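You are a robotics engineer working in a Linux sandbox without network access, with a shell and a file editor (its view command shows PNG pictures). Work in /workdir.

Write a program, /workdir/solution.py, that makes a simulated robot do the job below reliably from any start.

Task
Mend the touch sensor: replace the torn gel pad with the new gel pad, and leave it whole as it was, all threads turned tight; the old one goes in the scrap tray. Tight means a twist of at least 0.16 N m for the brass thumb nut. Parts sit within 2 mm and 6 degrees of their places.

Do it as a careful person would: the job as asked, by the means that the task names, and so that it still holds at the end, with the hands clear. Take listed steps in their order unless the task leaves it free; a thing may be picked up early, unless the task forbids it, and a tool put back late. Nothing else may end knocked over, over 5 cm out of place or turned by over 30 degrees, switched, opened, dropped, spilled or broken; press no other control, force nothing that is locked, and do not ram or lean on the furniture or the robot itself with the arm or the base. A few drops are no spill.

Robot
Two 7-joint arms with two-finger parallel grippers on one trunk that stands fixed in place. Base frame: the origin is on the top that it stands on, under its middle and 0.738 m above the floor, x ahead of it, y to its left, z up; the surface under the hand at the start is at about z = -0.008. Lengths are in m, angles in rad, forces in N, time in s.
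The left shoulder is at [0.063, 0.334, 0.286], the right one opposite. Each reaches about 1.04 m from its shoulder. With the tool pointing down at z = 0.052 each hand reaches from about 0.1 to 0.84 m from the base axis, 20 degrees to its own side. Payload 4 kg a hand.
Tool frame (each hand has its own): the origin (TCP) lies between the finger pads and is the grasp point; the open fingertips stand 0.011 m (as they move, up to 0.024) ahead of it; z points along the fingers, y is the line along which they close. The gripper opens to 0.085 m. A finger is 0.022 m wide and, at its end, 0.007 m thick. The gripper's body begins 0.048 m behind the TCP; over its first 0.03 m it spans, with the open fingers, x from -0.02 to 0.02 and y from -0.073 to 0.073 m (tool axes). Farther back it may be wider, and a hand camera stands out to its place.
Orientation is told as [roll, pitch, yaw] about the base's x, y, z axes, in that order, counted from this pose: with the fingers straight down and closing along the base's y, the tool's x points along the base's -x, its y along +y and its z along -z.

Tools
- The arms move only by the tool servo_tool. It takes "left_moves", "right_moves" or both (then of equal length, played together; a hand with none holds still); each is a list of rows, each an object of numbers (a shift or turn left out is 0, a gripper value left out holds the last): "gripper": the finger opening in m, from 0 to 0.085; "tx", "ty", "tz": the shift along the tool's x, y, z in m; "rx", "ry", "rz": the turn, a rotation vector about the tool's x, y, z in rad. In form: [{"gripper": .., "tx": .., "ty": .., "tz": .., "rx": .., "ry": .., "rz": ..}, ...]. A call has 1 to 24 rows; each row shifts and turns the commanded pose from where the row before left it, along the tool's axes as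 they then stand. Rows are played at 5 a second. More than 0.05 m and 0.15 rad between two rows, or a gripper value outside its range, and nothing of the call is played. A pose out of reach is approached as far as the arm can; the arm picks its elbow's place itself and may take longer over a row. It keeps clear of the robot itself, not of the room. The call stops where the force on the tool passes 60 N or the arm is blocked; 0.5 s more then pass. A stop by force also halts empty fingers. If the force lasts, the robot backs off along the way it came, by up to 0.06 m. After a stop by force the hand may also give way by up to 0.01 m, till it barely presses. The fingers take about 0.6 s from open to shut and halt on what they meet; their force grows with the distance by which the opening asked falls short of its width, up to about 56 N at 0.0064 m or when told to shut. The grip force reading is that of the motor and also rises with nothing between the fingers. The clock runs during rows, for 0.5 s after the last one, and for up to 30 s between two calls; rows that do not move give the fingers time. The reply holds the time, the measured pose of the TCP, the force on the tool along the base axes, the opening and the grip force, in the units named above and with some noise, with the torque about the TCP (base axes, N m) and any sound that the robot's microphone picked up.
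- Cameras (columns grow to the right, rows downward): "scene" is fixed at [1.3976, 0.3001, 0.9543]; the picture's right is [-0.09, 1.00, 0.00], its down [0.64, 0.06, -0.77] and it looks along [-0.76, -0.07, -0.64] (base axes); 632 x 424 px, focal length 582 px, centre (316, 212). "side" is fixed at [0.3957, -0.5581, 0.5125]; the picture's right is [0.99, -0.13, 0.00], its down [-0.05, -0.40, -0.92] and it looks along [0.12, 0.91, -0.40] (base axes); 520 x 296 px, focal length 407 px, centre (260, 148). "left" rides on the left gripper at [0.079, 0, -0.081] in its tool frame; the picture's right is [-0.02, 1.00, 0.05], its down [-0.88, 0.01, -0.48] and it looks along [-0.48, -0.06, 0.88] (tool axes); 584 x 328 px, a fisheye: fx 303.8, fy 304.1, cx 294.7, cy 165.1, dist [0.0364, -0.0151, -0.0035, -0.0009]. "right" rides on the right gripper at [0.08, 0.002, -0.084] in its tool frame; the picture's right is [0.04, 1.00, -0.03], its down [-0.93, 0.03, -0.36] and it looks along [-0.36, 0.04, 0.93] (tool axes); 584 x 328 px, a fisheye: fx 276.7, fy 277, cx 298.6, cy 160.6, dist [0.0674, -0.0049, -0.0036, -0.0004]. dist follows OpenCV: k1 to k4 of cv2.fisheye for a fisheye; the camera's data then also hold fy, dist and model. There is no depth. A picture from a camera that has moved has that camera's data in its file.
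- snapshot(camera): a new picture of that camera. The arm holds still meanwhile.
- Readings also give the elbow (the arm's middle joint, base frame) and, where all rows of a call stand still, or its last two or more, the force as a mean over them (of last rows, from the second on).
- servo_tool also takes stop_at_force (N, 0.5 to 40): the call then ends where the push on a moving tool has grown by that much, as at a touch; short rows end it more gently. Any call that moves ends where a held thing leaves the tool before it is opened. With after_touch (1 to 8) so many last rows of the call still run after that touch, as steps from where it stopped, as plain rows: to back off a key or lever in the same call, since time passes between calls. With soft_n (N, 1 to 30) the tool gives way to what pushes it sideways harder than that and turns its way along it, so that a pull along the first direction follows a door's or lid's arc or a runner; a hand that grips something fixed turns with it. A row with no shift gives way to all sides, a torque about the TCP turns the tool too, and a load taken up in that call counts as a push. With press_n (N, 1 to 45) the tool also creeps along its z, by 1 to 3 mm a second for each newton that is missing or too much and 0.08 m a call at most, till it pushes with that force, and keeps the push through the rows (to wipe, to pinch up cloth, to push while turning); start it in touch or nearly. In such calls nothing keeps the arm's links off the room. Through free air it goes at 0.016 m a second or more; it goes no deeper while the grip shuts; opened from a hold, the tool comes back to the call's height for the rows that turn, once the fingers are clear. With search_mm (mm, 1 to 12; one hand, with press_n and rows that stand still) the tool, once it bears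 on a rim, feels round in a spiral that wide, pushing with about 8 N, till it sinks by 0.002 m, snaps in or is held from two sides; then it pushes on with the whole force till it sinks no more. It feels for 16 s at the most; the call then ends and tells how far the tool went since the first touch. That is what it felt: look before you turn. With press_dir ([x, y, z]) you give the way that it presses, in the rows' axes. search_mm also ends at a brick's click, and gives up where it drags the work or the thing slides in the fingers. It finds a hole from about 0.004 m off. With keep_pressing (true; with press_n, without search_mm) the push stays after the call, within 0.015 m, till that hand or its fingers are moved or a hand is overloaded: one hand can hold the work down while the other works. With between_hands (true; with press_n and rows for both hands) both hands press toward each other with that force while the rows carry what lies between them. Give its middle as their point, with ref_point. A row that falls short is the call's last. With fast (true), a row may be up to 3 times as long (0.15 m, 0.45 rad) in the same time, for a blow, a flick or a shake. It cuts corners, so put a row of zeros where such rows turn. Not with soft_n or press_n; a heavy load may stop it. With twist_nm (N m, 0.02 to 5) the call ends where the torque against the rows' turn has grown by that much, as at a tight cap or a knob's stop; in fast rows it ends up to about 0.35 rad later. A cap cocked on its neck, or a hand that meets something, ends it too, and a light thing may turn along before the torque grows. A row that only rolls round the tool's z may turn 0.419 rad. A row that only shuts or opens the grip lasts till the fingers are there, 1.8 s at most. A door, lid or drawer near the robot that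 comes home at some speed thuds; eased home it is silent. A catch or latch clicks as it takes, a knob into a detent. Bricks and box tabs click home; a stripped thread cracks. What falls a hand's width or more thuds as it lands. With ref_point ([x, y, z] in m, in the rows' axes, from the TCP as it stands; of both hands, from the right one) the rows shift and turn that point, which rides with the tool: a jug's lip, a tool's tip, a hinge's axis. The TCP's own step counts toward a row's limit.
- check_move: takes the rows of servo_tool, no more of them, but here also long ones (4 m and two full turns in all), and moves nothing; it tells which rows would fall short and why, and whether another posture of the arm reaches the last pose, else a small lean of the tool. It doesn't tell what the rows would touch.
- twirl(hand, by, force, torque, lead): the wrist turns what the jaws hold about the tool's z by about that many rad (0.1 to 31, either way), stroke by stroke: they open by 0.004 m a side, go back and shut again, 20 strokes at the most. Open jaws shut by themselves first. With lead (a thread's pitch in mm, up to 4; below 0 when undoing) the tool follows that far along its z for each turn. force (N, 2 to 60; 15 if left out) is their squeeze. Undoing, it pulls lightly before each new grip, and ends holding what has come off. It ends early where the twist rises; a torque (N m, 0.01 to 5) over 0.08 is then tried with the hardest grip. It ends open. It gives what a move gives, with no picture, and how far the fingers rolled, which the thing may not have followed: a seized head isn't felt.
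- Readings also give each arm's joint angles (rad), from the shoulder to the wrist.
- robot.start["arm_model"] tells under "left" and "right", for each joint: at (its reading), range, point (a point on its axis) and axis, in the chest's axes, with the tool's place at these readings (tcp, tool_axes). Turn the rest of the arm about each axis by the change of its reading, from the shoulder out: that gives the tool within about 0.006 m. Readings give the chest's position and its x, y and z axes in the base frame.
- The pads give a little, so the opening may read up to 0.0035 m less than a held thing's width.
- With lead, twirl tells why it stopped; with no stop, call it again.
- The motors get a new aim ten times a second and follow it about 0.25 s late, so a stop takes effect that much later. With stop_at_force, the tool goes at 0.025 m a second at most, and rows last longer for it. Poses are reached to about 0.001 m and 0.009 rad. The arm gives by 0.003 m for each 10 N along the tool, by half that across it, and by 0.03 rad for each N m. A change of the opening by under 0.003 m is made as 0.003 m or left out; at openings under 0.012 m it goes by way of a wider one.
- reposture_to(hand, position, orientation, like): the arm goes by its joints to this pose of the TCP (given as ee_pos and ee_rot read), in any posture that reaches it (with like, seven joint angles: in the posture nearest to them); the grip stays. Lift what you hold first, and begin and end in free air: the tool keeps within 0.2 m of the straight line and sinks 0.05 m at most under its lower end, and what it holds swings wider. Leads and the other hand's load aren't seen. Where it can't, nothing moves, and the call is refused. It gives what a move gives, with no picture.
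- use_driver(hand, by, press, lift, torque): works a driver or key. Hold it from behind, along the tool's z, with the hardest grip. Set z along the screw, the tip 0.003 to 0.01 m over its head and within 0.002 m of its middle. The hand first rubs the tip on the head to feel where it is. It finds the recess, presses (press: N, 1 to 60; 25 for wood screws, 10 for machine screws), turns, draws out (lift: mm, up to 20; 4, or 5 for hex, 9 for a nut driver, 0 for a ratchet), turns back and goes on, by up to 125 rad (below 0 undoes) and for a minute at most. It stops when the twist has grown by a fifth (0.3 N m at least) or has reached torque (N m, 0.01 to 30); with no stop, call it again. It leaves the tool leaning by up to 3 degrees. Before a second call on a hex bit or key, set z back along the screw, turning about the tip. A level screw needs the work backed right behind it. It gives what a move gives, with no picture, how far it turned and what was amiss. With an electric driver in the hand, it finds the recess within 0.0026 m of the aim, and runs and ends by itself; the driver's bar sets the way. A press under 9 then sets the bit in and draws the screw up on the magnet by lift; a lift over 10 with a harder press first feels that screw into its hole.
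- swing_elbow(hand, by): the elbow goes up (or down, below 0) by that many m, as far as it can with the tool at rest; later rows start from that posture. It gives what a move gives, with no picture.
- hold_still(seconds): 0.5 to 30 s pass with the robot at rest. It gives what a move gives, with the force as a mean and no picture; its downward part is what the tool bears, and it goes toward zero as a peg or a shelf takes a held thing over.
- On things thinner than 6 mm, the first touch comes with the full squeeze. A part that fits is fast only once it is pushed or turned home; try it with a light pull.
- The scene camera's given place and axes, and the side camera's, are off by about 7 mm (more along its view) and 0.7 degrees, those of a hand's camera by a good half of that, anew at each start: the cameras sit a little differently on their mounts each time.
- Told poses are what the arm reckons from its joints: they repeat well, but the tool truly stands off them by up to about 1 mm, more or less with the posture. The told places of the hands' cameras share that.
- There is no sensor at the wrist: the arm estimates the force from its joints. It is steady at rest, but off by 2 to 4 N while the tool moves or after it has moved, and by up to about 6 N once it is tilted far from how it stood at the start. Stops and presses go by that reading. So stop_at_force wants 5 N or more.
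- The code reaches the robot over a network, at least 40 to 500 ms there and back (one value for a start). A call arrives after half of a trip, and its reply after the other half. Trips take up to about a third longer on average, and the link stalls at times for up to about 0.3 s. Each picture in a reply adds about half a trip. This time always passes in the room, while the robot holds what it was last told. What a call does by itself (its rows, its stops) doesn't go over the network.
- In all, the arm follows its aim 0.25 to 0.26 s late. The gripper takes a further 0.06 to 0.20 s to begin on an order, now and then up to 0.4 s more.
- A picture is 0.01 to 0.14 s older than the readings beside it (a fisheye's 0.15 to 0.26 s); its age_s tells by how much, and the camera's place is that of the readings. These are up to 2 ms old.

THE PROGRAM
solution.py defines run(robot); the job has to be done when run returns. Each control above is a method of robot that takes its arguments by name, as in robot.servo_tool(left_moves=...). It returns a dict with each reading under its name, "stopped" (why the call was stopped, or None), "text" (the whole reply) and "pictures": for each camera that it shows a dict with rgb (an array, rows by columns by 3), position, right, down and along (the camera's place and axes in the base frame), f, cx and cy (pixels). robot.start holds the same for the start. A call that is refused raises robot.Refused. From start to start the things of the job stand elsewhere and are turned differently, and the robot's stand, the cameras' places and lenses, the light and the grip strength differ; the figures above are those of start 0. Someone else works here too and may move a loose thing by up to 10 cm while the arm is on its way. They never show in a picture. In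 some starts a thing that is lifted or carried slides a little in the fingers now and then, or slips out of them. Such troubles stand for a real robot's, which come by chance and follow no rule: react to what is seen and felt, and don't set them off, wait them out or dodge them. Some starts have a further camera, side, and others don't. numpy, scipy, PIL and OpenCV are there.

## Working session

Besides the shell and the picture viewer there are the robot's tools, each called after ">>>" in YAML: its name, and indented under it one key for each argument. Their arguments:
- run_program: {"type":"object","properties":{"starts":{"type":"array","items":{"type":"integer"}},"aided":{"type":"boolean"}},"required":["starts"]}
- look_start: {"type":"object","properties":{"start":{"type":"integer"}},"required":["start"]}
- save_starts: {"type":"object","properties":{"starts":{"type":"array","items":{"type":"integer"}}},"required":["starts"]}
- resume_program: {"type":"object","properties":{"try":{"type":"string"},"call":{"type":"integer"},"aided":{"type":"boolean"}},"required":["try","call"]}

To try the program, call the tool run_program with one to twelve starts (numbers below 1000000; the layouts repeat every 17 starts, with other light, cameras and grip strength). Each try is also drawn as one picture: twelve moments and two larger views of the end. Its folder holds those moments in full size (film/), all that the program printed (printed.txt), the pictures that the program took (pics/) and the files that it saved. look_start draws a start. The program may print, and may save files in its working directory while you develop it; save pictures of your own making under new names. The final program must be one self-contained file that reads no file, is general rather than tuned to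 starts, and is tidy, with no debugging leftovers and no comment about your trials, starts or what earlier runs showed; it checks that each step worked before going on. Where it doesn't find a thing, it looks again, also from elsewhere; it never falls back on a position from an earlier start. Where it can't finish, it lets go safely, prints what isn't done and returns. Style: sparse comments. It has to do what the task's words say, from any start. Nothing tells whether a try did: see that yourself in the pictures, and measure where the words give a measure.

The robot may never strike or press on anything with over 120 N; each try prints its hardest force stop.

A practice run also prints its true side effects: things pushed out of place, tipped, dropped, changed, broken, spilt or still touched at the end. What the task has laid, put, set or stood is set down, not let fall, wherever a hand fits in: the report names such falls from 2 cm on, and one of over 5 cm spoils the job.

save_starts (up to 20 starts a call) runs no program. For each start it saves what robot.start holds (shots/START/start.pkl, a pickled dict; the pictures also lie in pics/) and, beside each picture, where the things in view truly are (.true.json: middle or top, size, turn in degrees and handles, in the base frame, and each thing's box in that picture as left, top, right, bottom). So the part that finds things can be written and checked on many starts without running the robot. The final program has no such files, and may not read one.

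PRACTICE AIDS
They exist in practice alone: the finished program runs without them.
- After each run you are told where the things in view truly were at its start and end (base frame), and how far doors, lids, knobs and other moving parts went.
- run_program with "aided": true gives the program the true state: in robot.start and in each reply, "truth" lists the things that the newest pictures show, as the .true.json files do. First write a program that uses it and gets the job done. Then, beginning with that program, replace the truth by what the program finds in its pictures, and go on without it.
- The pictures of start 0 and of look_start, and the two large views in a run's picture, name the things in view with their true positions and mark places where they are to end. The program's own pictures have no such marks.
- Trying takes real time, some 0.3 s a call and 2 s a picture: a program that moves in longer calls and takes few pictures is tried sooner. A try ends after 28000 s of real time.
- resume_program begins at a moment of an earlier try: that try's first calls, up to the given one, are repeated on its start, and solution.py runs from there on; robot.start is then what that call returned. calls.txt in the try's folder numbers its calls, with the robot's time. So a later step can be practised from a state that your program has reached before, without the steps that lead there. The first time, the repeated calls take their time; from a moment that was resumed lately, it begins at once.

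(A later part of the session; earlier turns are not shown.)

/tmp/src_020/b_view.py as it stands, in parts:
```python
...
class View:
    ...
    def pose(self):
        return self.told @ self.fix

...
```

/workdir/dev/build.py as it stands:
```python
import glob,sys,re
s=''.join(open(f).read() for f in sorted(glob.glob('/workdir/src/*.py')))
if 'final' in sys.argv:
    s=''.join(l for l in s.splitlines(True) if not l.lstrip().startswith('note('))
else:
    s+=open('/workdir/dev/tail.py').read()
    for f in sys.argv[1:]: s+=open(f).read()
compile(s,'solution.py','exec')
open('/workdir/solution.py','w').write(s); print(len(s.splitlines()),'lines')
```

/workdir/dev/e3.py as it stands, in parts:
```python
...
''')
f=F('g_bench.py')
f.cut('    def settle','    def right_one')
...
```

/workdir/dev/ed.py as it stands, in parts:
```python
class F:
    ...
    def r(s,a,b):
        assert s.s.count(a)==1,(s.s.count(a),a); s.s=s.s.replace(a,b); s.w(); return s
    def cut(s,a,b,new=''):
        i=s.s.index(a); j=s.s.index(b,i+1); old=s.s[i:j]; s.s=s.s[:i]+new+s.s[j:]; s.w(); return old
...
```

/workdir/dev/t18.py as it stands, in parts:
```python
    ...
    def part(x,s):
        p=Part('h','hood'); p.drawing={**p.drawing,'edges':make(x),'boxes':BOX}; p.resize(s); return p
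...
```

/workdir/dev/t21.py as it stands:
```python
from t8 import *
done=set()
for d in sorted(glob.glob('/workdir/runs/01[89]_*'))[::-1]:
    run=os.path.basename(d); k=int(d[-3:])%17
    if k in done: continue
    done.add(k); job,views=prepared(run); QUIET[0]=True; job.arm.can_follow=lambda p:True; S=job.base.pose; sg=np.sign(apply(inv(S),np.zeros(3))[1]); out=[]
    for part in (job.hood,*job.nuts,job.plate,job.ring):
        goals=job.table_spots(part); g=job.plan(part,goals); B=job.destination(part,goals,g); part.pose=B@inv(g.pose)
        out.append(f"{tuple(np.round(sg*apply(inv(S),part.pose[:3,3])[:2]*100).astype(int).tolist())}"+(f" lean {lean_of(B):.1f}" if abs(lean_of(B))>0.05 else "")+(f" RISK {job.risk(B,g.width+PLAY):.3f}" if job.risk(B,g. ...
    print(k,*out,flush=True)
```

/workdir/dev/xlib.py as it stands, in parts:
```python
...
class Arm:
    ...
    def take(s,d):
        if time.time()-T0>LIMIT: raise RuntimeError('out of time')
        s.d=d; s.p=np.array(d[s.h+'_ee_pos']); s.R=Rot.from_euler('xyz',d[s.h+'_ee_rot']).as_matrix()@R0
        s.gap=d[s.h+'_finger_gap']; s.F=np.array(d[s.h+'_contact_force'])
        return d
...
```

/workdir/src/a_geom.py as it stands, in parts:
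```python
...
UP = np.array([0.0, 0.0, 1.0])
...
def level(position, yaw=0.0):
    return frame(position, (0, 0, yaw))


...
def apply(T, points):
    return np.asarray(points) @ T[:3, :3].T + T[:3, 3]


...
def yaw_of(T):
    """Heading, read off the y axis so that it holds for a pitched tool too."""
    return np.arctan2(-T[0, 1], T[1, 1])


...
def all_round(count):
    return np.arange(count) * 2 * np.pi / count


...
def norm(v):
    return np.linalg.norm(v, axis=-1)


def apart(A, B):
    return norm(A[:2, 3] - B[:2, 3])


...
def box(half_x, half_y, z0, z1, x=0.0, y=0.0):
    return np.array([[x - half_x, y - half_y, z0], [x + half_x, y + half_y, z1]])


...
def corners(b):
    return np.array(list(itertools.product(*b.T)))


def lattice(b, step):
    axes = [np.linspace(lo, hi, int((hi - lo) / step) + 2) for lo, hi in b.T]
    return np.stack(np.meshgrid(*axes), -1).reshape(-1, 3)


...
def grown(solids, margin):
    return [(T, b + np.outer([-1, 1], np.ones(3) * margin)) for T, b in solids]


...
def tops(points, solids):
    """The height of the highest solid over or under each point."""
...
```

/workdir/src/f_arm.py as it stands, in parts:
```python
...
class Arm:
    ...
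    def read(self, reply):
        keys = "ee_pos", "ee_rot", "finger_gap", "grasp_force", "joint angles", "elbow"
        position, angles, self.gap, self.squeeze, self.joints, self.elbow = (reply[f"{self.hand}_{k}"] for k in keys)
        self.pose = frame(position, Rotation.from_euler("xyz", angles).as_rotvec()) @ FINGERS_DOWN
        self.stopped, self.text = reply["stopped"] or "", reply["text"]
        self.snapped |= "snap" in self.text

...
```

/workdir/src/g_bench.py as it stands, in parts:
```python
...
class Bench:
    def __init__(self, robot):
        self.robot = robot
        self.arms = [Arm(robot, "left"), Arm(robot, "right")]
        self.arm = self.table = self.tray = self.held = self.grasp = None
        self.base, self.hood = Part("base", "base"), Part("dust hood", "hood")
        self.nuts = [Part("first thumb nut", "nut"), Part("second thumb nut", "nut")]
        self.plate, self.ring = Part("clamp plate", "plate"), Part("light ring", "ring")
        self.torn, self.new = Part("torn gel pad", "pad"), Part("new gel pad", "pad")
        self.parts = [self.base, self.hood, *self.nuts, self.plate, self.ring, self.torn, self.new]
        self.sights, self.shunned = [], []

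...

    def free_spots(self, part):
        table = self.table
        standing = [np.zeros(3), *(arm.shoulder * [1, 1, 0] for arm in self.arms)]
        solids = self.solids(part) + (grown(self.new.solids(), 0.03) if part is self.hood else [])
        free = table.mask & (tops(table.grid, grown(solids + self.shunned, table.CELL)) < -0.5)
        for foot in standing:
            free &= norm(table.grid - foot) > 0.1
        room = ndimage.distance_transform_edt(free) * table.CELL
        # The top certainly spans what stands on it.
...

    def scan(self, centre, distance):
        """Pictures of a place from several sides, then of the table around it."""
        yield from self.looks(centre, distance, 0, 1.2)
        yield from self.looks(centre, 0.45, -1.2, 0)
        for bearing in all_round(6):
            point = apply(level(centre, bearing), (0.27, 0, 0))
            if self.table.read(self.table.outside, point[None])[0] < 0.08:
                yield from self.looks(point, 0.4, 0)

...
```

```bash
cd /workdir/dev && python3 - <<'E'
from ed import F
f=F('g_bench.py')
f.cut('    def free_spots(self, part):','    def scan(self','''    def spot_costs(self, part, centres):
        """Near the sensor is best, by a free way, well within reach and well away from the table's edge."""
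        table, sensor = self.table, self.base.pose[:3, 3]
        ways = np.linspace(sensor, centres, 20)
        loose = [solid for solid in self.solids(part) if apart(solid[0], self.base.pose) > 0.05]
        loose = tops(table.grid, grown(loose, min(0.026, part.size[1] / 2))) > -0.5
        passing = table.read(loose * 1.0, ways).mean(0)
        cramped = np.min([norm(ways - foot) / min(0.13, norm(sensor - foot)) for foot in self.feet], (0, 1))
        reach = norm((centres - self.arm.shoulder)[:, :2])
        # The top certainly spans what stands on it.
        known = np.vstack([self.feet, *(apply(T, corners(b)) for T, b in self.solids())])
        span = cv2.convexHull(np.float32(known[:, :2]))
        beyond = np.array([-cv2.pointPolygonTest(span, tuple(map(float, c[:2])), True) for c in centres])
        # The robot stands amid the top, so its edge is on the sensor's other side. A dropped hood rolls that far.
        across = self.base.pose[:3, 1]
        outward = (centres - sensor) @ across * np.sign(sensor @ across) + 0.02
        excesses = [1 - cramped, abs(reach - 0.46) - 0.14, beyond, 0.1 - table.read(table.inside, centres), outward]
        weights = [30, 30, 10, 12, 50 if part is self.hood else 4]
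        return (4 + 8 * passing) * norm(centres - sensor) + weights @ np.maximum(0, excesses)

    def free_spots(self, part):
        table = self.table
        solids = self.solids(part) + (grown(self.new.solids(), 0.03) if part is self.hood else [])
        free = table.mask & (tops(table.grid, grown(solids + self.shunned, table.CELL)) < -0.5)
        for foot in self.feet:
            free &= norm(table.grid - foot) > 0.1
        room = ndimage.distance_transform_edt(free) * table.CELL
        centres = table.grid[::3, ::3][room[::3, ::3] > 0.025] * [1, 1, 0] + self.ground * UP
        costs, rim, spots = self.spot_costs(part, centres), lattice(box(*part.size[:2] / 2, 0, 0), 0.015), []
        for yaw in yaw_of(self.base.pose) + all_round(8):
            margin = table.read(room, centres[:, None] + apply(level((0, 0, 0), yaw), rim)).min(1)
            total = costs + 100 * np.maximum(0, 0.032 - margin) + 100 * (margin < 0.015)
            total += 30 * np.maximum(0, 0.13 - margin) * part.toppled
            chosen = np.argsort(total).take(2 ** np.arange(10) - 1, mode="clip")
            spots += [(total[k], level(centres[k], yaw)) for k in chosen if total[k] < 100]
        return spots

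''')
f.r('''        self.arm = self.table = self.tray = self.held = self.grasp = None
''','''        self.feet = [np.zeros(3), *(arm.shoulder * [1, 1, 0] for arm in self.arms)]
        self.arm = self.table = self.tray = self.held = self.grasp = None
''')
E
python3 t21.py
```

```text
16 (-36, 6) (-13, 1) (-12, -5) (12, 9) (-19, 3)
15 (17, -9) (10, 11) (3, -11) (-6, -11) (12, 17)
14 (19, 4) (-13, -4) (13, -6) (1, -12) (-14, -12)
13 (-19, 9) (-8, 11) (-5, -12) (-32, 2) (-45, 2)
12 (-14, 16) (0, 12) (-14, -8) (-4, -12) (-30, -10)
11 (18, 4) (2, 11) (9, 10) (-29, 26) (15, -10)
10 (-4, 12) (13, 8) (-12, -9) (-2, -13) (15, -2)
9 (-18, 7) (-11, -8) (-7, 10) (-42, -1) (-2, -12)
8 (-16, 8) (13, 1) (-6, 10) (4, 11) (-2, -11)
3 (-41, 4) (-11, -8) (-5, -10) (14, 4) (-20, -12)
2 (-7, 13) (-13, -7) (-7, -10) (-23, -12) (3, -12) lean -0.2
7 (-27, 7) (-13, 5) (13, 8) (23, 7) (2, -12)
6 (13, 10) (13, -1) (1, 11) (-15, 10) lean -0.2 (-2, -12)
5 (-37, 2) (14, 1) (13, 8) (17, -7) (3, -12)
4 (-1, 12) (13, 6) (-12, -9) (22, 5) (-22, -9)
1 (-42, 9) (14, 0) (13, 8) (-3, -13) (-25, 8) lean -0.2
0 (-35, 6) (-13, 1) (-14, -5) (-23, -2) (-2, -12)
```

```bash
cd /workdir && python3 dev/build.py && cp -r src /tmp/src_022
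```

```text
1745 lines
```

>>> run_program:
  starts: [153,154,155,156,157,158,159,160,165,167,168,169]
  aided: true

```text
start 153: the program ran to its end; ended at 1554 s after 410 calls; force stops 0; side effects: none; picture: runs/022_start153/film.png
truly, at the start (base frame, m): new gel pad middle [0.598, 0.289, 0.004], turned -59.0 degrees; dust hood middle [0.498, 0.207, 0.074], turned 40.0 degrees; scrap tray top [0.275, 0.183, -0.004], turned 34.0 degrees; leaflet middle [0.444, 0.464, 0.121], turned 38.0 degrees; scrap tray middle [0.275, 0.183, 0.007], turned 34.0 degrees
truly, at the end (base frame, m): new gel pad middle [0.498, 0.207, 0.057], turned 40.0 degrees; dust hood middle [0.498, 0.207, 0.074], turned 40.0 degrees; torn gel pad middle [0.274, 0.183, 0.008], turned -26.0 degrees; scrap tray top [0.275, 0.183, -0.004], turned 34.0 degrees; leaflet middle [0.444, 0.464, 0.121], turned 38.0 degrees; scrap tray middle [0.275, 0.183, 0.007], turned 34.0 degrees
clamp plate: the fingers missed it
The sensor is mended, and the torn pad is in the scrap tray.
wall 1387

start 154: the program ran to its end; ended at 1176 s after 364 calls; force stops 0; side effects: none; picture: runs/022_start154/film.png
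truly, at the start (base frame, m): new gel pad middle [0.652, 0.484, 0.007], turned 101.0 degrees; dust hood middle [0.554, 0.3, 0.078], turned 48.0 degrees; scrap tray top [0.421, 0.086, -0.002], turned 47.0 degrees; leaflet middle [0.385, 0.497, 0.132], turned 57.0 degrees; scrap tray middle [0.421, 0.086, 0.008], turned 47.0 degrees
truly, at the end (base frame, m): new gel pad middle [0.554, 0.3, 0.061], turned 48.0 degrees; dust hood middle [0.554, 0.3, 0.078], turned 48.0 degrees; torn gel pad middle [0.419, 0.088, 0.011], turned -43.0 degrees; scrap tray top [0.421, 0.086, -0.002], turned 47.0 degrees; leaflet middle [0.385, 0.497, 0.132], turned 57.0 degrees; scrap tray middle [0.421, 0.086, 0.008], turned 47.0 degrees
The sensor is mended, and the torn pad is in the scrap tray.
wall 1102

start 155: the program ran to its end; ended at 818 s after 297 calls; force stops 0; side effects: none; picture: runs/022_start155/film.png
truly, at the start (base frame, m): new gel pad middle [0.054, 0.07, 0.01], turned -155.0 degrees; dust hood middle [0.162, -0.005, 0.079], turned 130.0 degrees; scrap tray top [0.271, -0.175, 0.001], turned 157.0 degrees; scrap tray middle [0.271, -0.175, 0.011], turned 157.0 degrees
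truly, at the end (base frame, m): new gel pad middle [0.07, 0.045, 0.014], turned -125.0 degrees; light ring middle [0.238, 0.099, 0.002], turned 130.0 degrees; clamp plate middle [0.417, -0.125, 0.002], turned 130.0 degrees; brass thumb nut middle [0.297, -0.065, 0.005], turned -66.0 degrees; brass thumb nut middle [0.283, 0.009, 0.005], turned 166.0 degrees; dust hood middle [0.102, -0.141, 0.032], turned 130.0 degrees; torn gel pad middle [0.271, -0.175, 0.014], turned 127.0 degrees; scrap tray top [0.271, -0.175, 0.001], turned 157.0 degrees; leaflet middle [-0.126, -0.12, 0.128], turned 126.0 degrees; scrap tray middle [0.271, -0.175, 0.011], turned 157.0 degrees
second thumb nut: stopped in row 10 (left hand): the held thing left the tool; the commanded pose is now the measured one
new gel pad: stopped in row 4 (left hand): the held thing left the tool; the commanded pose is now the measured one
Stopped: the new gel pad cannot be grasped where it lies. Not done: fit the new gel pad; fit the light ring; fit the clamp plate; fit the second thumb nut; fit the first thumb nut; fit the dust hood.
wall 817

start 156: the program ran to its end; ended at 1254 s after 361 calls; force stops 0; side effects: none; picture: runs/022_start156/film.png
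truly, at the start (base frame, m): new gel pad middle [0.745, 0.341, 0.003], turned 66.0 degrees; dust hood middle [0.59, 0.299, 0.068], turned 41.0 degrees; scrap tray top [0.405, 0.148, -0.004], turned 48.0 degrees; leaflet middle [0.419, 0.45, 0.131], turned 41.0 degrees; scrap tray middle [0.405, 0.148, 0.007], turned 48.0 degrees
truly, at the end (base frame, m): new gel pad middle [0.59, 0.299, 0.053], turned 41.0 degrees; dust hood middle [0.59, 0.299, 0.068], turned 41.0 degrees; torn gel pad middle [0.405, 0.148, 0.008], turned -42.0 degrees; scrap tray top [0.405, 0.148, -0.004], turned 48.0 degrees; leaflet middle [0.419, 0.45, 0.131], turned 41.0 degrees; scrap tray middle [0.405, 0.148, 0.007], turned 48.0 degrees
The sensor is mended, and the torn pad is in the scrap tray.
wall 1156

start 157: the program ran to its end; ended at 1406 s after 372 calls; force stops 0; side effects: none; picture: runs/022_start157/film.png
truly, at the start (base frame, m): new gel pad middle [0.601, 0.404, 0.004], turned 54.0 degrees; dust hood middle [0.486, 0.305, 0.068], turned 46.0 degrees; scrap tray top [0.331, 0.193, -0.004], turned 11.0 degrees; leaflet middle [0.362, 0.569, 0.131], turned 41.0 degrees; scrap tray middle [0.331, 0.193, 0.007], turned 11.0 degrees
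truly, at the end (base frame, m): new gel pad middle [0.485, 0.305, 0.053], turned 46.0 degrees; dust hood middle [0.486, 0.305, 0.068], turned 46.0 degrees; torn gel pad middle [0.331, 0.193, 0.008], turned -19.0 degrees; scrap tray top [0.331, 0.193, -0.004], turned 11.0 degrees; scrap tray middle [0.331, 0.193, 0.007], turned 11.0 degrees; leaflet middle [0.362, 0.569, 0.131], turned 41.0 degrees
The sensor is mended, and the torn pad is in the scrap tray.
wall 1286

start 158: the program ran to its end; ended at 1548 s after 405 calls; force stops 0; side effects: none; picture: runs/022_start158/film.png
truly, at the start (base frame, m): new gel pad middle [0.549, 0.465, 0.006], turned 112.0 degrees; dust hood middle [0.447, 0.285, 0.076], turned 47.0 degrees; scrap tray top [0.368, 0.054, -0.002], turned 71.0 degrees; leaflet middle [0.304, 0.542, 0.135], turned 49.0 degrees; scrap tray middle [0.368, 0.054, 0.008], turned 71.0 degrees
truly, at the end (base frame, m): new gel pad middle [0.447, 0.285, 0.06], turned -133.0 degrees; dust hood middle [0.447, 0.285, 0.076], turned 47.0 degrees; torn gel pad middle [0.367, 0.054, 0.01], turned -49.0 degrees; scrap tray top [0.368, 0.054, -0.002], turned 71.0 degrees; leaflet middle [0.304, 0.542, 0.135], turned 49.0 degrees; scrap tray middle [0.368, 0.054, 0.008], turned 71.0 degrees
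The sensor is mended, and the torn pad is in the scrap tray.
wall 1416

start 159: the program ran to its end; ended at 1229 s after 350 calls; force stops 0; side effects: none; picture: runs/022_start159/film.png
truly, at the start (base frame, m): new gel pad middle [0.672, 0.23, 0.006], turned -131.0 degrees; dust hood middle [0.541, 0.237, 0.07], turned 41.0 degrees; scrap tray top [0.397, 0.063, -0.001], turned 49.0 degrees; leaflet middle [0.4, 0.517, 0.119], turned 56.0 degrees; scrap tray middle [0.397, 0.063, 0.009], turned 49.0 degrees
truly, at the end (base frame, m): new gel pad middle [0.542, 0.237, 0.055], turned -139.0 degrees; dust hood middle [0.541, 0.237, 0.07], turned 41.0 degrees; torn gel pad middle [0.398, 0.064, 0.01], turned -41.0 degrees; scrap tray top [0.397, 0.063, -0.001], turned 49.0 degrees; scrap tray middle [0.397, 0.063, 0.009], turned 49.0 degrees; leaflet middle [0.4, 0.517, 0.119], turned 56.0 degrees
The sensor is mended, and the torn pad is in the scrap tray.
wall 1119

start 160: the program ran to its end; ended at 1523 s after 401 calls; force stops 0; side effects: none; picture: runs/022_start160/film.png
truly, at the start (base frame, m): new gel pad middle [0.622, 0.4, 0.01], turned 143.0 degrees; dust hood middle [0.52, 0.268, 0.083], turned 52.0 degrees; scrap tray top [0.458, 0.053, 0.001], turned 71.0 degrees; leaflet middle [0.387, 0.527, 0.137], turned 61.0 degrees; scrap tray middle [0.458, 0.053, 0.011], turned 71.0 degrees
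truly, at the end (base frame, m): new gel pad middle [0.519, 0.268, 0.066], turned -129.0 degrees; dust hood middle [0.52, 0.268, 0.083], turned 52.0 degrees; torn gel pad middle [0.458, 0.053, 0.014], turned -49.0 degrees; scrap tray top [0.458, 0.053, 0.001], turned 71.0 degrees; scrap tray middle [0.458, 0.053, 0.011], turned 71.0 degrees; leaflet middle [0.387, 0.527, 0.137], turned 61.0 degrees
clamp plate: the fingers missed it
The sensor is mended, and the torn pad is in the scrap tray.
wall 1427

start 165: the program ran to its end; ended at 1561 s after 395 calls; force stops 0; side effects: none; picture: runs/022_start165/film.png
truly, at the start (base frame, m): new gel pad middle [0.594, 0.458, 0.007], turned -108.0 degrees; dust hood middle [0.597, 0.287, 0.081], turned 40.0 degrees; scrap tray top [0.436, 0.18, -0.003], turned 52.0 degrees; leaflet middle [0.373, 0.511, 0.133], turned 31.0 degrees; scrap tray middle [0.436, 0.18, 0.008], turned 52.0 degrees
truly, at the end (base frame, m): new gel pad middle [0.597, 0.287, 0.064], turned -140.0 degrees; dust hood middle [0.597, 0.287, 0.081], turned 40.0 degrees; torn gel pad middle [0.438, 0.181, 0.011], turned -8.0 degrees; scrap tray top [0.436, 0.18, -0.003], turned 52.0 degrees; scrap tray middle [0.436, 0.18, 0.008], turned 52.0 degrees; leaflet middle [0.373, 0.511, 0.133], turned 31.0 degrees
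light ring: the fingers missed it
The sensor is mended, and the torn pad is in the scrap tray.
wall 1460

start 167: the program ran to its end; ended at 1463 s after 391 calls; force stops 0; side effects: none; picture: runs/022_start167/film.png
truly, at the start (base frame, m): new gel pad middle [0.716, 0.314, 0.009], turned -67.0 degrees; dust hood middle [0.514, 0.247, 0.078], turned 45.0 degrees; scrap tray top [0.32, 0.104, 0.0], turned 7.0 degrees; leaflet middle [0.435, 0.506, 0.122], turned 59.0 degrees; scrap tray middle [0.32, 0.104, 0.011], turned 7.0 degrees
truly, at the end (base frame, m): new gel pad middle [0.513, 0.247, 0.062], turned 45.0 degrees; dust hood middle [0.514, 0.247, 0.078], turned 44.0 degrees; torn gel pad middle [0.321, 0.105, 0.013], turned -53.0 degrees; scrap tray top [0.32, 0.104, 0.0], turned 7.0 degrees; leaflet middle [0.435, 0.506, 0.122], turned 59.0 degrees; scrap tray middle [0.32, 0.104, 0.011], turned 7.0 degrees
clamp plate: stopped in row 3 (left hand): the held thing left the tool; the commanded pose is now the measured one
The sensor is mended, and the torn pad is in the scrap tray.
wall 1370

start 168: the program ran to its end; ended at 1610 s after 414 calls; force stops 0; side effects: none; picture: runs/022_start168/film.png
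truly, at the start (base frame, m): new gel pad middle [0.107, 0.212, 0.004], turned -75.0 degrees; dust hood middle [0.144, 0.065, 0.077], turned 96.0 degrees; scrap tray top [0.216, -0.158, -0.005], turned 95.0 degrees; scrap tray middle [0.216, -0.158, 0.006], turned 95.0 degrees
truly, at the end (base frame, m): new gel pad middle [0.143, 0.065, 0.06], turned -84.0 degrees; dust hood middle [0.144, 0.065, 0.077], turned 96.0 degrees; torn gel pad middle [0.214, -0.159, 0.008], turned 35.0 degrees; scrap tray top [0.216, -0.158, -0.005], turned 95.0 degrees; scrap tray middle [0.216, -0.158, 0.006], turned 95.0 degrees; leaflet middle [-0.188, 0.103, 0.123], turned 100.0 degrees
second thumb nut: the fingers missed it
The sensor is mended, and the torn pad is in the scrap tray.
wall 1500

start 169: the program ran to its end; ended at 1502 s after 454 calls; force stops 0; side effects: none; picture: runs/022_start169/film.png
truly, at the start (base frame, m): new gel pad middle [0.666, 0.185, 0.009], turned -118.0 degrees; dust hood middle [0.615, 0.3, 0.076], turned 42.0 degrees; scrap tray top [0.473, 0.06, 0.001], turned -2.0 degrees; leaflet middle [0.403, 0.456, 0.131], turned 58.0 degrees; scrap tray middle [0.473, 0.06, 0.011], turned -2.0 degrees
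truly, at the end (base frame, m): new gel pad middle [0.616, 0.3, 0.06], turned -138.0 degrees; dust hood middle [0.615, 0.3, 0.076], turned 42.0 degrees; torn gel pad middle [0.473, 0.06, 0.013], turned -32.0 degrees; scrap tray top [0.474, 0.06, 0.001], turned -2.0 degrees; leaflet middle [0.403, 0.456, 0.131], turned 58.0 degrees; scrap tray middle [0.474, 0.06, 0.011], turned -2.0 degrees
clamp plate: stopped in row 10 (left hand): the held thing left the tool; the commanded pose is now the measured one
dust hood: it lies badly in the fingers
The sensor is mended, and the torn pad is in the scrap tray.
wall 1399
```

```bash
cd /workdir; ls runs | tail -20; cat runs/022_start155/log.txt | tail -60; cat runs/022_start155/printed.txt
```

```text
021_start111
021_start112
021_start113
021_start114
021_start115
021_start116
021_start117
021_start118
022_start153
022_start154
022_start155
022_start156
022_start157
022_start158
022_start159
022_start160
022_start165
022_start167
022_start168
022_start169
[187  701.6] inspect clamp plate [1.   0.97 0.94] [ 0.4178 -0.1243 -0.0028] [-0.  -0.6  0. ] 0.1000
[187  701.6] === bring light ring put_aside
[193  706.7] inspect light ring [0.94 0.91 0.88] [ 0.1632 -0.0048  0.0542] [-0.1 -0.5  0. ] 0.0000
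[196  712.2]    grip 0.0520 47.2000 0.0520 [-0.2 -0.1 -0.1] twist 0.3300 -0.2000 0.0000 [-4.  0. 24.]
[197  716.0]    pull 29.8000  : [-0.1, -0.7, -0.8] | lef
[201  725.6]    touch at 0.7000 [ 0.4 -1.2]
[206  729.9] inspect light ring [0.95 0.92 0.89] [ 0.2382  0.0996 -0.0028] [ 0.7 -0.4  0. ] 0.1000
[210  734.5] tray [ 0.2708 -0.1751  0.0012] 157.0664 [0.1583 0.1066]
[210  734.5] === bring torn gel pad put_in_tray
[216  739.6] inspect torn gel pad [1.   0.97 0.94] [ 0.1626 -0.0048  0.0507] [ 0.3  0.  -0. ] 0.0000
[219  745.1]    grip 0.0340 48.9000 0.0340 [ 0.3  0.1 -0.9] twist 0.4000 0.0000 0.0000 [ 0.  0. 28.]
[220  748.8]    pull 29.2000  : [1.0, -0.2, -0.3] | left
[224  753.9]    tray shown 230 1.0000
[225  759.3]    touch at -0.0000 [0.6 0. ]
[230  763.6] inspect torn gel pad [0.97 0.94 0.91] [ 0.2717 -0.174   0.0012] [ 0.6 -0.9  0. ] 0.0000
[233  766.8] tray [ 0.2704 -0.1753  0.0012] 157.1052 [0.1581 0.1056]
[233  766.8] === bring new gel pad put_on_seat
[240  774.8] inspect new gel pad [0.88 0.84 0.82] [ 0.0549  0.0706 -0.0028] [-0.4 -0.2  0. ] -0.1000
[244  782.2]    grip 0.0340 46.4000 0.0340 [-0.2  0.5  0.3] twist 2.2300 0.2000 0.0000 [-5.  0. 30.]
[247  784.7] !! new gel pad: stopped in row 4 (left hand): the held thing left the tool; the commanded pose is now the measured one
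[252  791.7]    check left hand would fall short: row 2, 3, 4, 5, 6, 7, 8, 9, 10, 11 (row 2: the arm would meet the robot's body; short by 0.004 m and 0.175 rad; another po [0.0785 0.0604 0.1102]
[253  791.7]    check left hand would fall short: row 2, 3, 4, 5, 6 (row 2: the arm would meet the robot's body; short by 0.009 m and 0.175 rad; another posture of the arm  [0.0761 0.0672 0.1102]
[254  791.7]    check left hand would fall short: row 2, 3, 4, 5, 6 (row 2: the arm would meet the robot's body; short by 0.017 m and 0.192 rad; no clear posture reaches th [0.0705 0.0326 0.1062]
[255  791.7]    check left hand would fall short: row 2, 3, 4, 5, 6, 7, 8 (row 2: the arm would meet the robot's body; short by 0.005 m and 0.175 rad; another posture of th [0.0781 0.0641 0.1702]
[256  791.7]    check left hand would fall short: row 2, 3, 4, 5, 6, 7, 8, 9, 10, 11 (row 2: the arm would meet the robot's body; short by 0.004 m and 0.175 rad; another po [0.0785 0.0604 0.1702]
[257  791.7]    check left hand would fall short: row 2, 3, 4, 5, 6 (row 2: the arm would meet the robot's body; short by 0.008 m and 0.175 rad; another posture of the arm  [0.0761 0.0672 0.1702]
[261  797.6]    likeliest 1 new gel pad [((0.93), ([0.0704, 0.0452, 0.0128]), 160), ((0.92), ([0.0681, 0.0462, 0.0278]), 9), ((0.9), ([0.0687, 0.0455, 0.0167]), 175)]
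[265  804.1]    likeliest 2 new gel pad [((0.93), ([0.0703, 0.045 , 0.0136]), 159), ((0.93), ([0.0703, 0.045 , 0.0136]), 159), ((0.73), ([0.0667, 0.0475, 0.0247]), 21)]
[265  804.1]    confirm new gel pad [0.0668 0.0475 0.0248] [-125.5068  159.0717]
[266  804.1]    check left hand would fall short: row 2, 3 (row 2: the arm would meet the robot's body; short by 0.018 m and 0.122 rad; no clear posture reaches the last po [0.0713 0.0442 0.0406]
[267  804.1]    check left hand would fall short: row 2, 3 (row 2: the arm would meet the robot's body; short by 0.017 m and 0.122 rad; no clear posture reaches the last po [0.072  0.0437 0.0458]
[268  804.1]    check left hand would fall short: row 3 (row 3: the arm would meet the robot's body; short by 0.023 m and 0.0 rad; no clear posture reaches the last pose fr [0.0753 0.0414 0.0398]
[269  804.1]    check left hand would fall short: row 2, 3 (row 2: the arm would meet the robot's body; short by 0.019 m and 0.14 rad; no clear posture reaches the last pos [0.0673 0.0471 0.0414]
[270  804.1]    check left hand would fall short: row 3 (row 3: the arm would meet the robot's body; short by 0.017 m and 0.0 rad; no clear posture reaches the last pose fr [0.076  0.0409 0.045 ]
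[271  804.1]    check left hand would fall short: row 2, 3 (row 2: the arm would meet the robot's body; short by 0.019 m and 0.14 rad; no clear posture reaches the last pos [0.0679 0.0466 0.0466]
[272  804.1]    check left hand would fall short: row 2, 3 (row 2: the arm would meet the robot's body; short by 0.018 m and 0.122 rad; no clear posture reaches the last po [0.0706 0.0447 0.0353]
[273  804.1]    check left hand would fall short: row 9, 10, 11, 12, 13, 14, 15 (row 9: the arm would meet the robot's body; short by 0.001 m and 0.07 rad; no clear posture [0.072  0.0437 0.0458]
[274  804.1]    check left hand would fall short: row 9, 10, 11, 12, 13, 14, 15 (row 9: the arm would meet the robot's body; short by 0.001 m and 0.087 rad; no clear postur [0.0713 0.0442 0.0406]
[275  804.1]    check left hand would fall short: row 3, 4 (row 3: the arm would meet the robot's body; short by 0.014 m and 0.087 rad; no clear posture reaches the last po [0.0703 0.0449 0.0465]
[276  804.1]    check left hand would fall short: row 10, 11, 12, 13, 14, 15 (row 10: the arm would meet the robot's body; short by 0.002 m and 0.262 rad; no clear posture  [0.0753 0.0414 0.0398]
[277  804.1]    check left hand would fall short: row 10, 11, 12, 13, 14, 15 (row 10: the arm would meet the robot's body; short by 0.002 m and 0.244 rad; no clear posture  [0.076  0.0409 0.045 ]
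[278  804.1]    check left hand would fall short: row 3 (row 3: the arm would meet the robot's body; short by 0.028 m and 0.0 rad; no clear posture reaches the last pose fr [0.0746 0.0419 0.0345]
[279  804.1]    check left hand would fall short: row 2, 3 (row 2: the arm would meet the robot's body; short by 0.019 m and 0.14 rad; no clear posture reaches the last pos [0.0666 0.0476 0.0361]
[280  804.1]    check left hand would fall short: row 9, 10, 11, 12, 13, 14, 15 (row 9: the arm would meet the robot's body; short by 0.002 m and 0.122 rad; no clear postur [0.0673 0.0471 0.0414]
[281  804.1]    check left hand would fall short: row 9, 10, 11, 12, 13, 14, 15 (row 9: the arm would meet the robot's body; short by 0.001 m and 0.105 rad; no clear postur [0.0679 0.0466 0.0466]
[282  804.1]    check left hand would fall short: row 3, 4 (row 3: the arm would meet the robot's body; short by 0.013 m and 0.105 rad; no clear posture reaches the last po [0.0671 0.0472 0.0354]
[283  804.1]    check left hand would fall short: row 3, 4 (row 3: the arm would meet the robot's body; short by 0.013 m and 0.105 rad; no clear posture reaches the last po [0.0667 0.0475 0.0407]
[284  804.1]    check left hand would fall short: row 3, 4 (row 3: the arm would meet the robot's body; short by 0.014 m and 0.105 rad; no clear posture reaches the last po [0.0662 0.0478 0.046 ]
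[285  804.1]    check left hand would fall short: row 9, 10, 11, 12, 13, 14, 15 (row 9: the arm would meet the robot's body; short by 0.001 m and 0.087 rad; no clear postur [0.0706 0.0447 0.0353]
[286  804.1]    check left hand would fall short: row 3, 4 (row 3: the arm would meet the robot's body; short by 0.014 m and 0.087 rad; no clear posture reaches the last po [0.0707 0.0446 0.0412]
[287  804.1]    check left hand would fall short: row 10, 11, 12, 13, 14, 15 (row 10: the arm would meet the robot's body; short by 0.002 m and 0.262 rad; no clear posture  [0.0746 0.0419 0.0345]
[288  804.1]    check left hand would fall short: row 7, 8, 9, 10, 11, 12, 13, 14 (row 7: the arm would meet the robot's body; short by 0.001 m and 0.087 rad; no clear post [0.0703 0.0449 0.0465]
[289  804.1]    check left hand would fall short: row 3, 4 (row 3: the arm would meet the robot's body; short by 0.014 m and 0.087 rad; no clear posture reaches the last po [0.0712 0.0443 0.0359]
[290  804.1]    check left hand would fall short: row 3, 4 (row 3: the arm would meet the robot's body; short by 0.012 m and 0.105 rad; no clear posture reaches the last po [0.0626 0.0504 0.0402]
[291  804.1]    check left hand would fall short: row 3, 4 (row 3: the arm would meet the robot's body; short by 0.013 m and 0.105 rad; no clear posture reaches the last po [0.0622 0.0507 0.0455]
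[292  804.1]    check left hand would fall short: row 9, 10, 11, 12, 13, 14, 15 (row 9: the arm would meet the robot's body; short by 0.002 m and 0.122 rad; no clear postur [0.0666 0.0476 0.0361]
[293  804.1]    check left hand would fall short: row 7, 8, 9, 10, 11, 12, 13, 14 (row 7: the arm would meet the robot's body; short by 0.001 m and 0.105 rad; no clear post [0.0671 0.0472 0.0354]
[294  804.1]    check left hand would fall short: row 7, 8, 9, 10, 11, 12, 13, 14 (row 7: the arm would meet the robot's body; short by 0.001 m and 0.105 rad; no clear post [0.0667 0.0475 0.0407]
[295  804.1]    check left hand would fall short: row 7, 8, 9, 10, 11, 12, 13, 14 (row 7: the arm would meet the robot's body; short by 0.001 m and 0.105 rad; no clear post [0.0662 0.0478 0.046 ]
[295  804.1] !! Stopped: the new gel pad cannot be grasped where it lies. Not done: fit the new gel pad; fit the light ring; fit the clamp plate; fit the second thumb nut; fit the first thumb nut; fit the dust hood.
second thumb nut: stopped in row 10 (left hand): the held thing left the tool; the commanded pose is now the measured one
new gel pad: stopped in row 4 (left hand): the held thing left the tool; the commanded pose is now the measured one
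Stopped: the new gel pad cannot be grasped where it lies. Not done: fit the new gel pad; fit the light ring; fit the clamp plate; fit the second thumb nut; fit the first thumb nut; fit the dust hood.
wall 817
```

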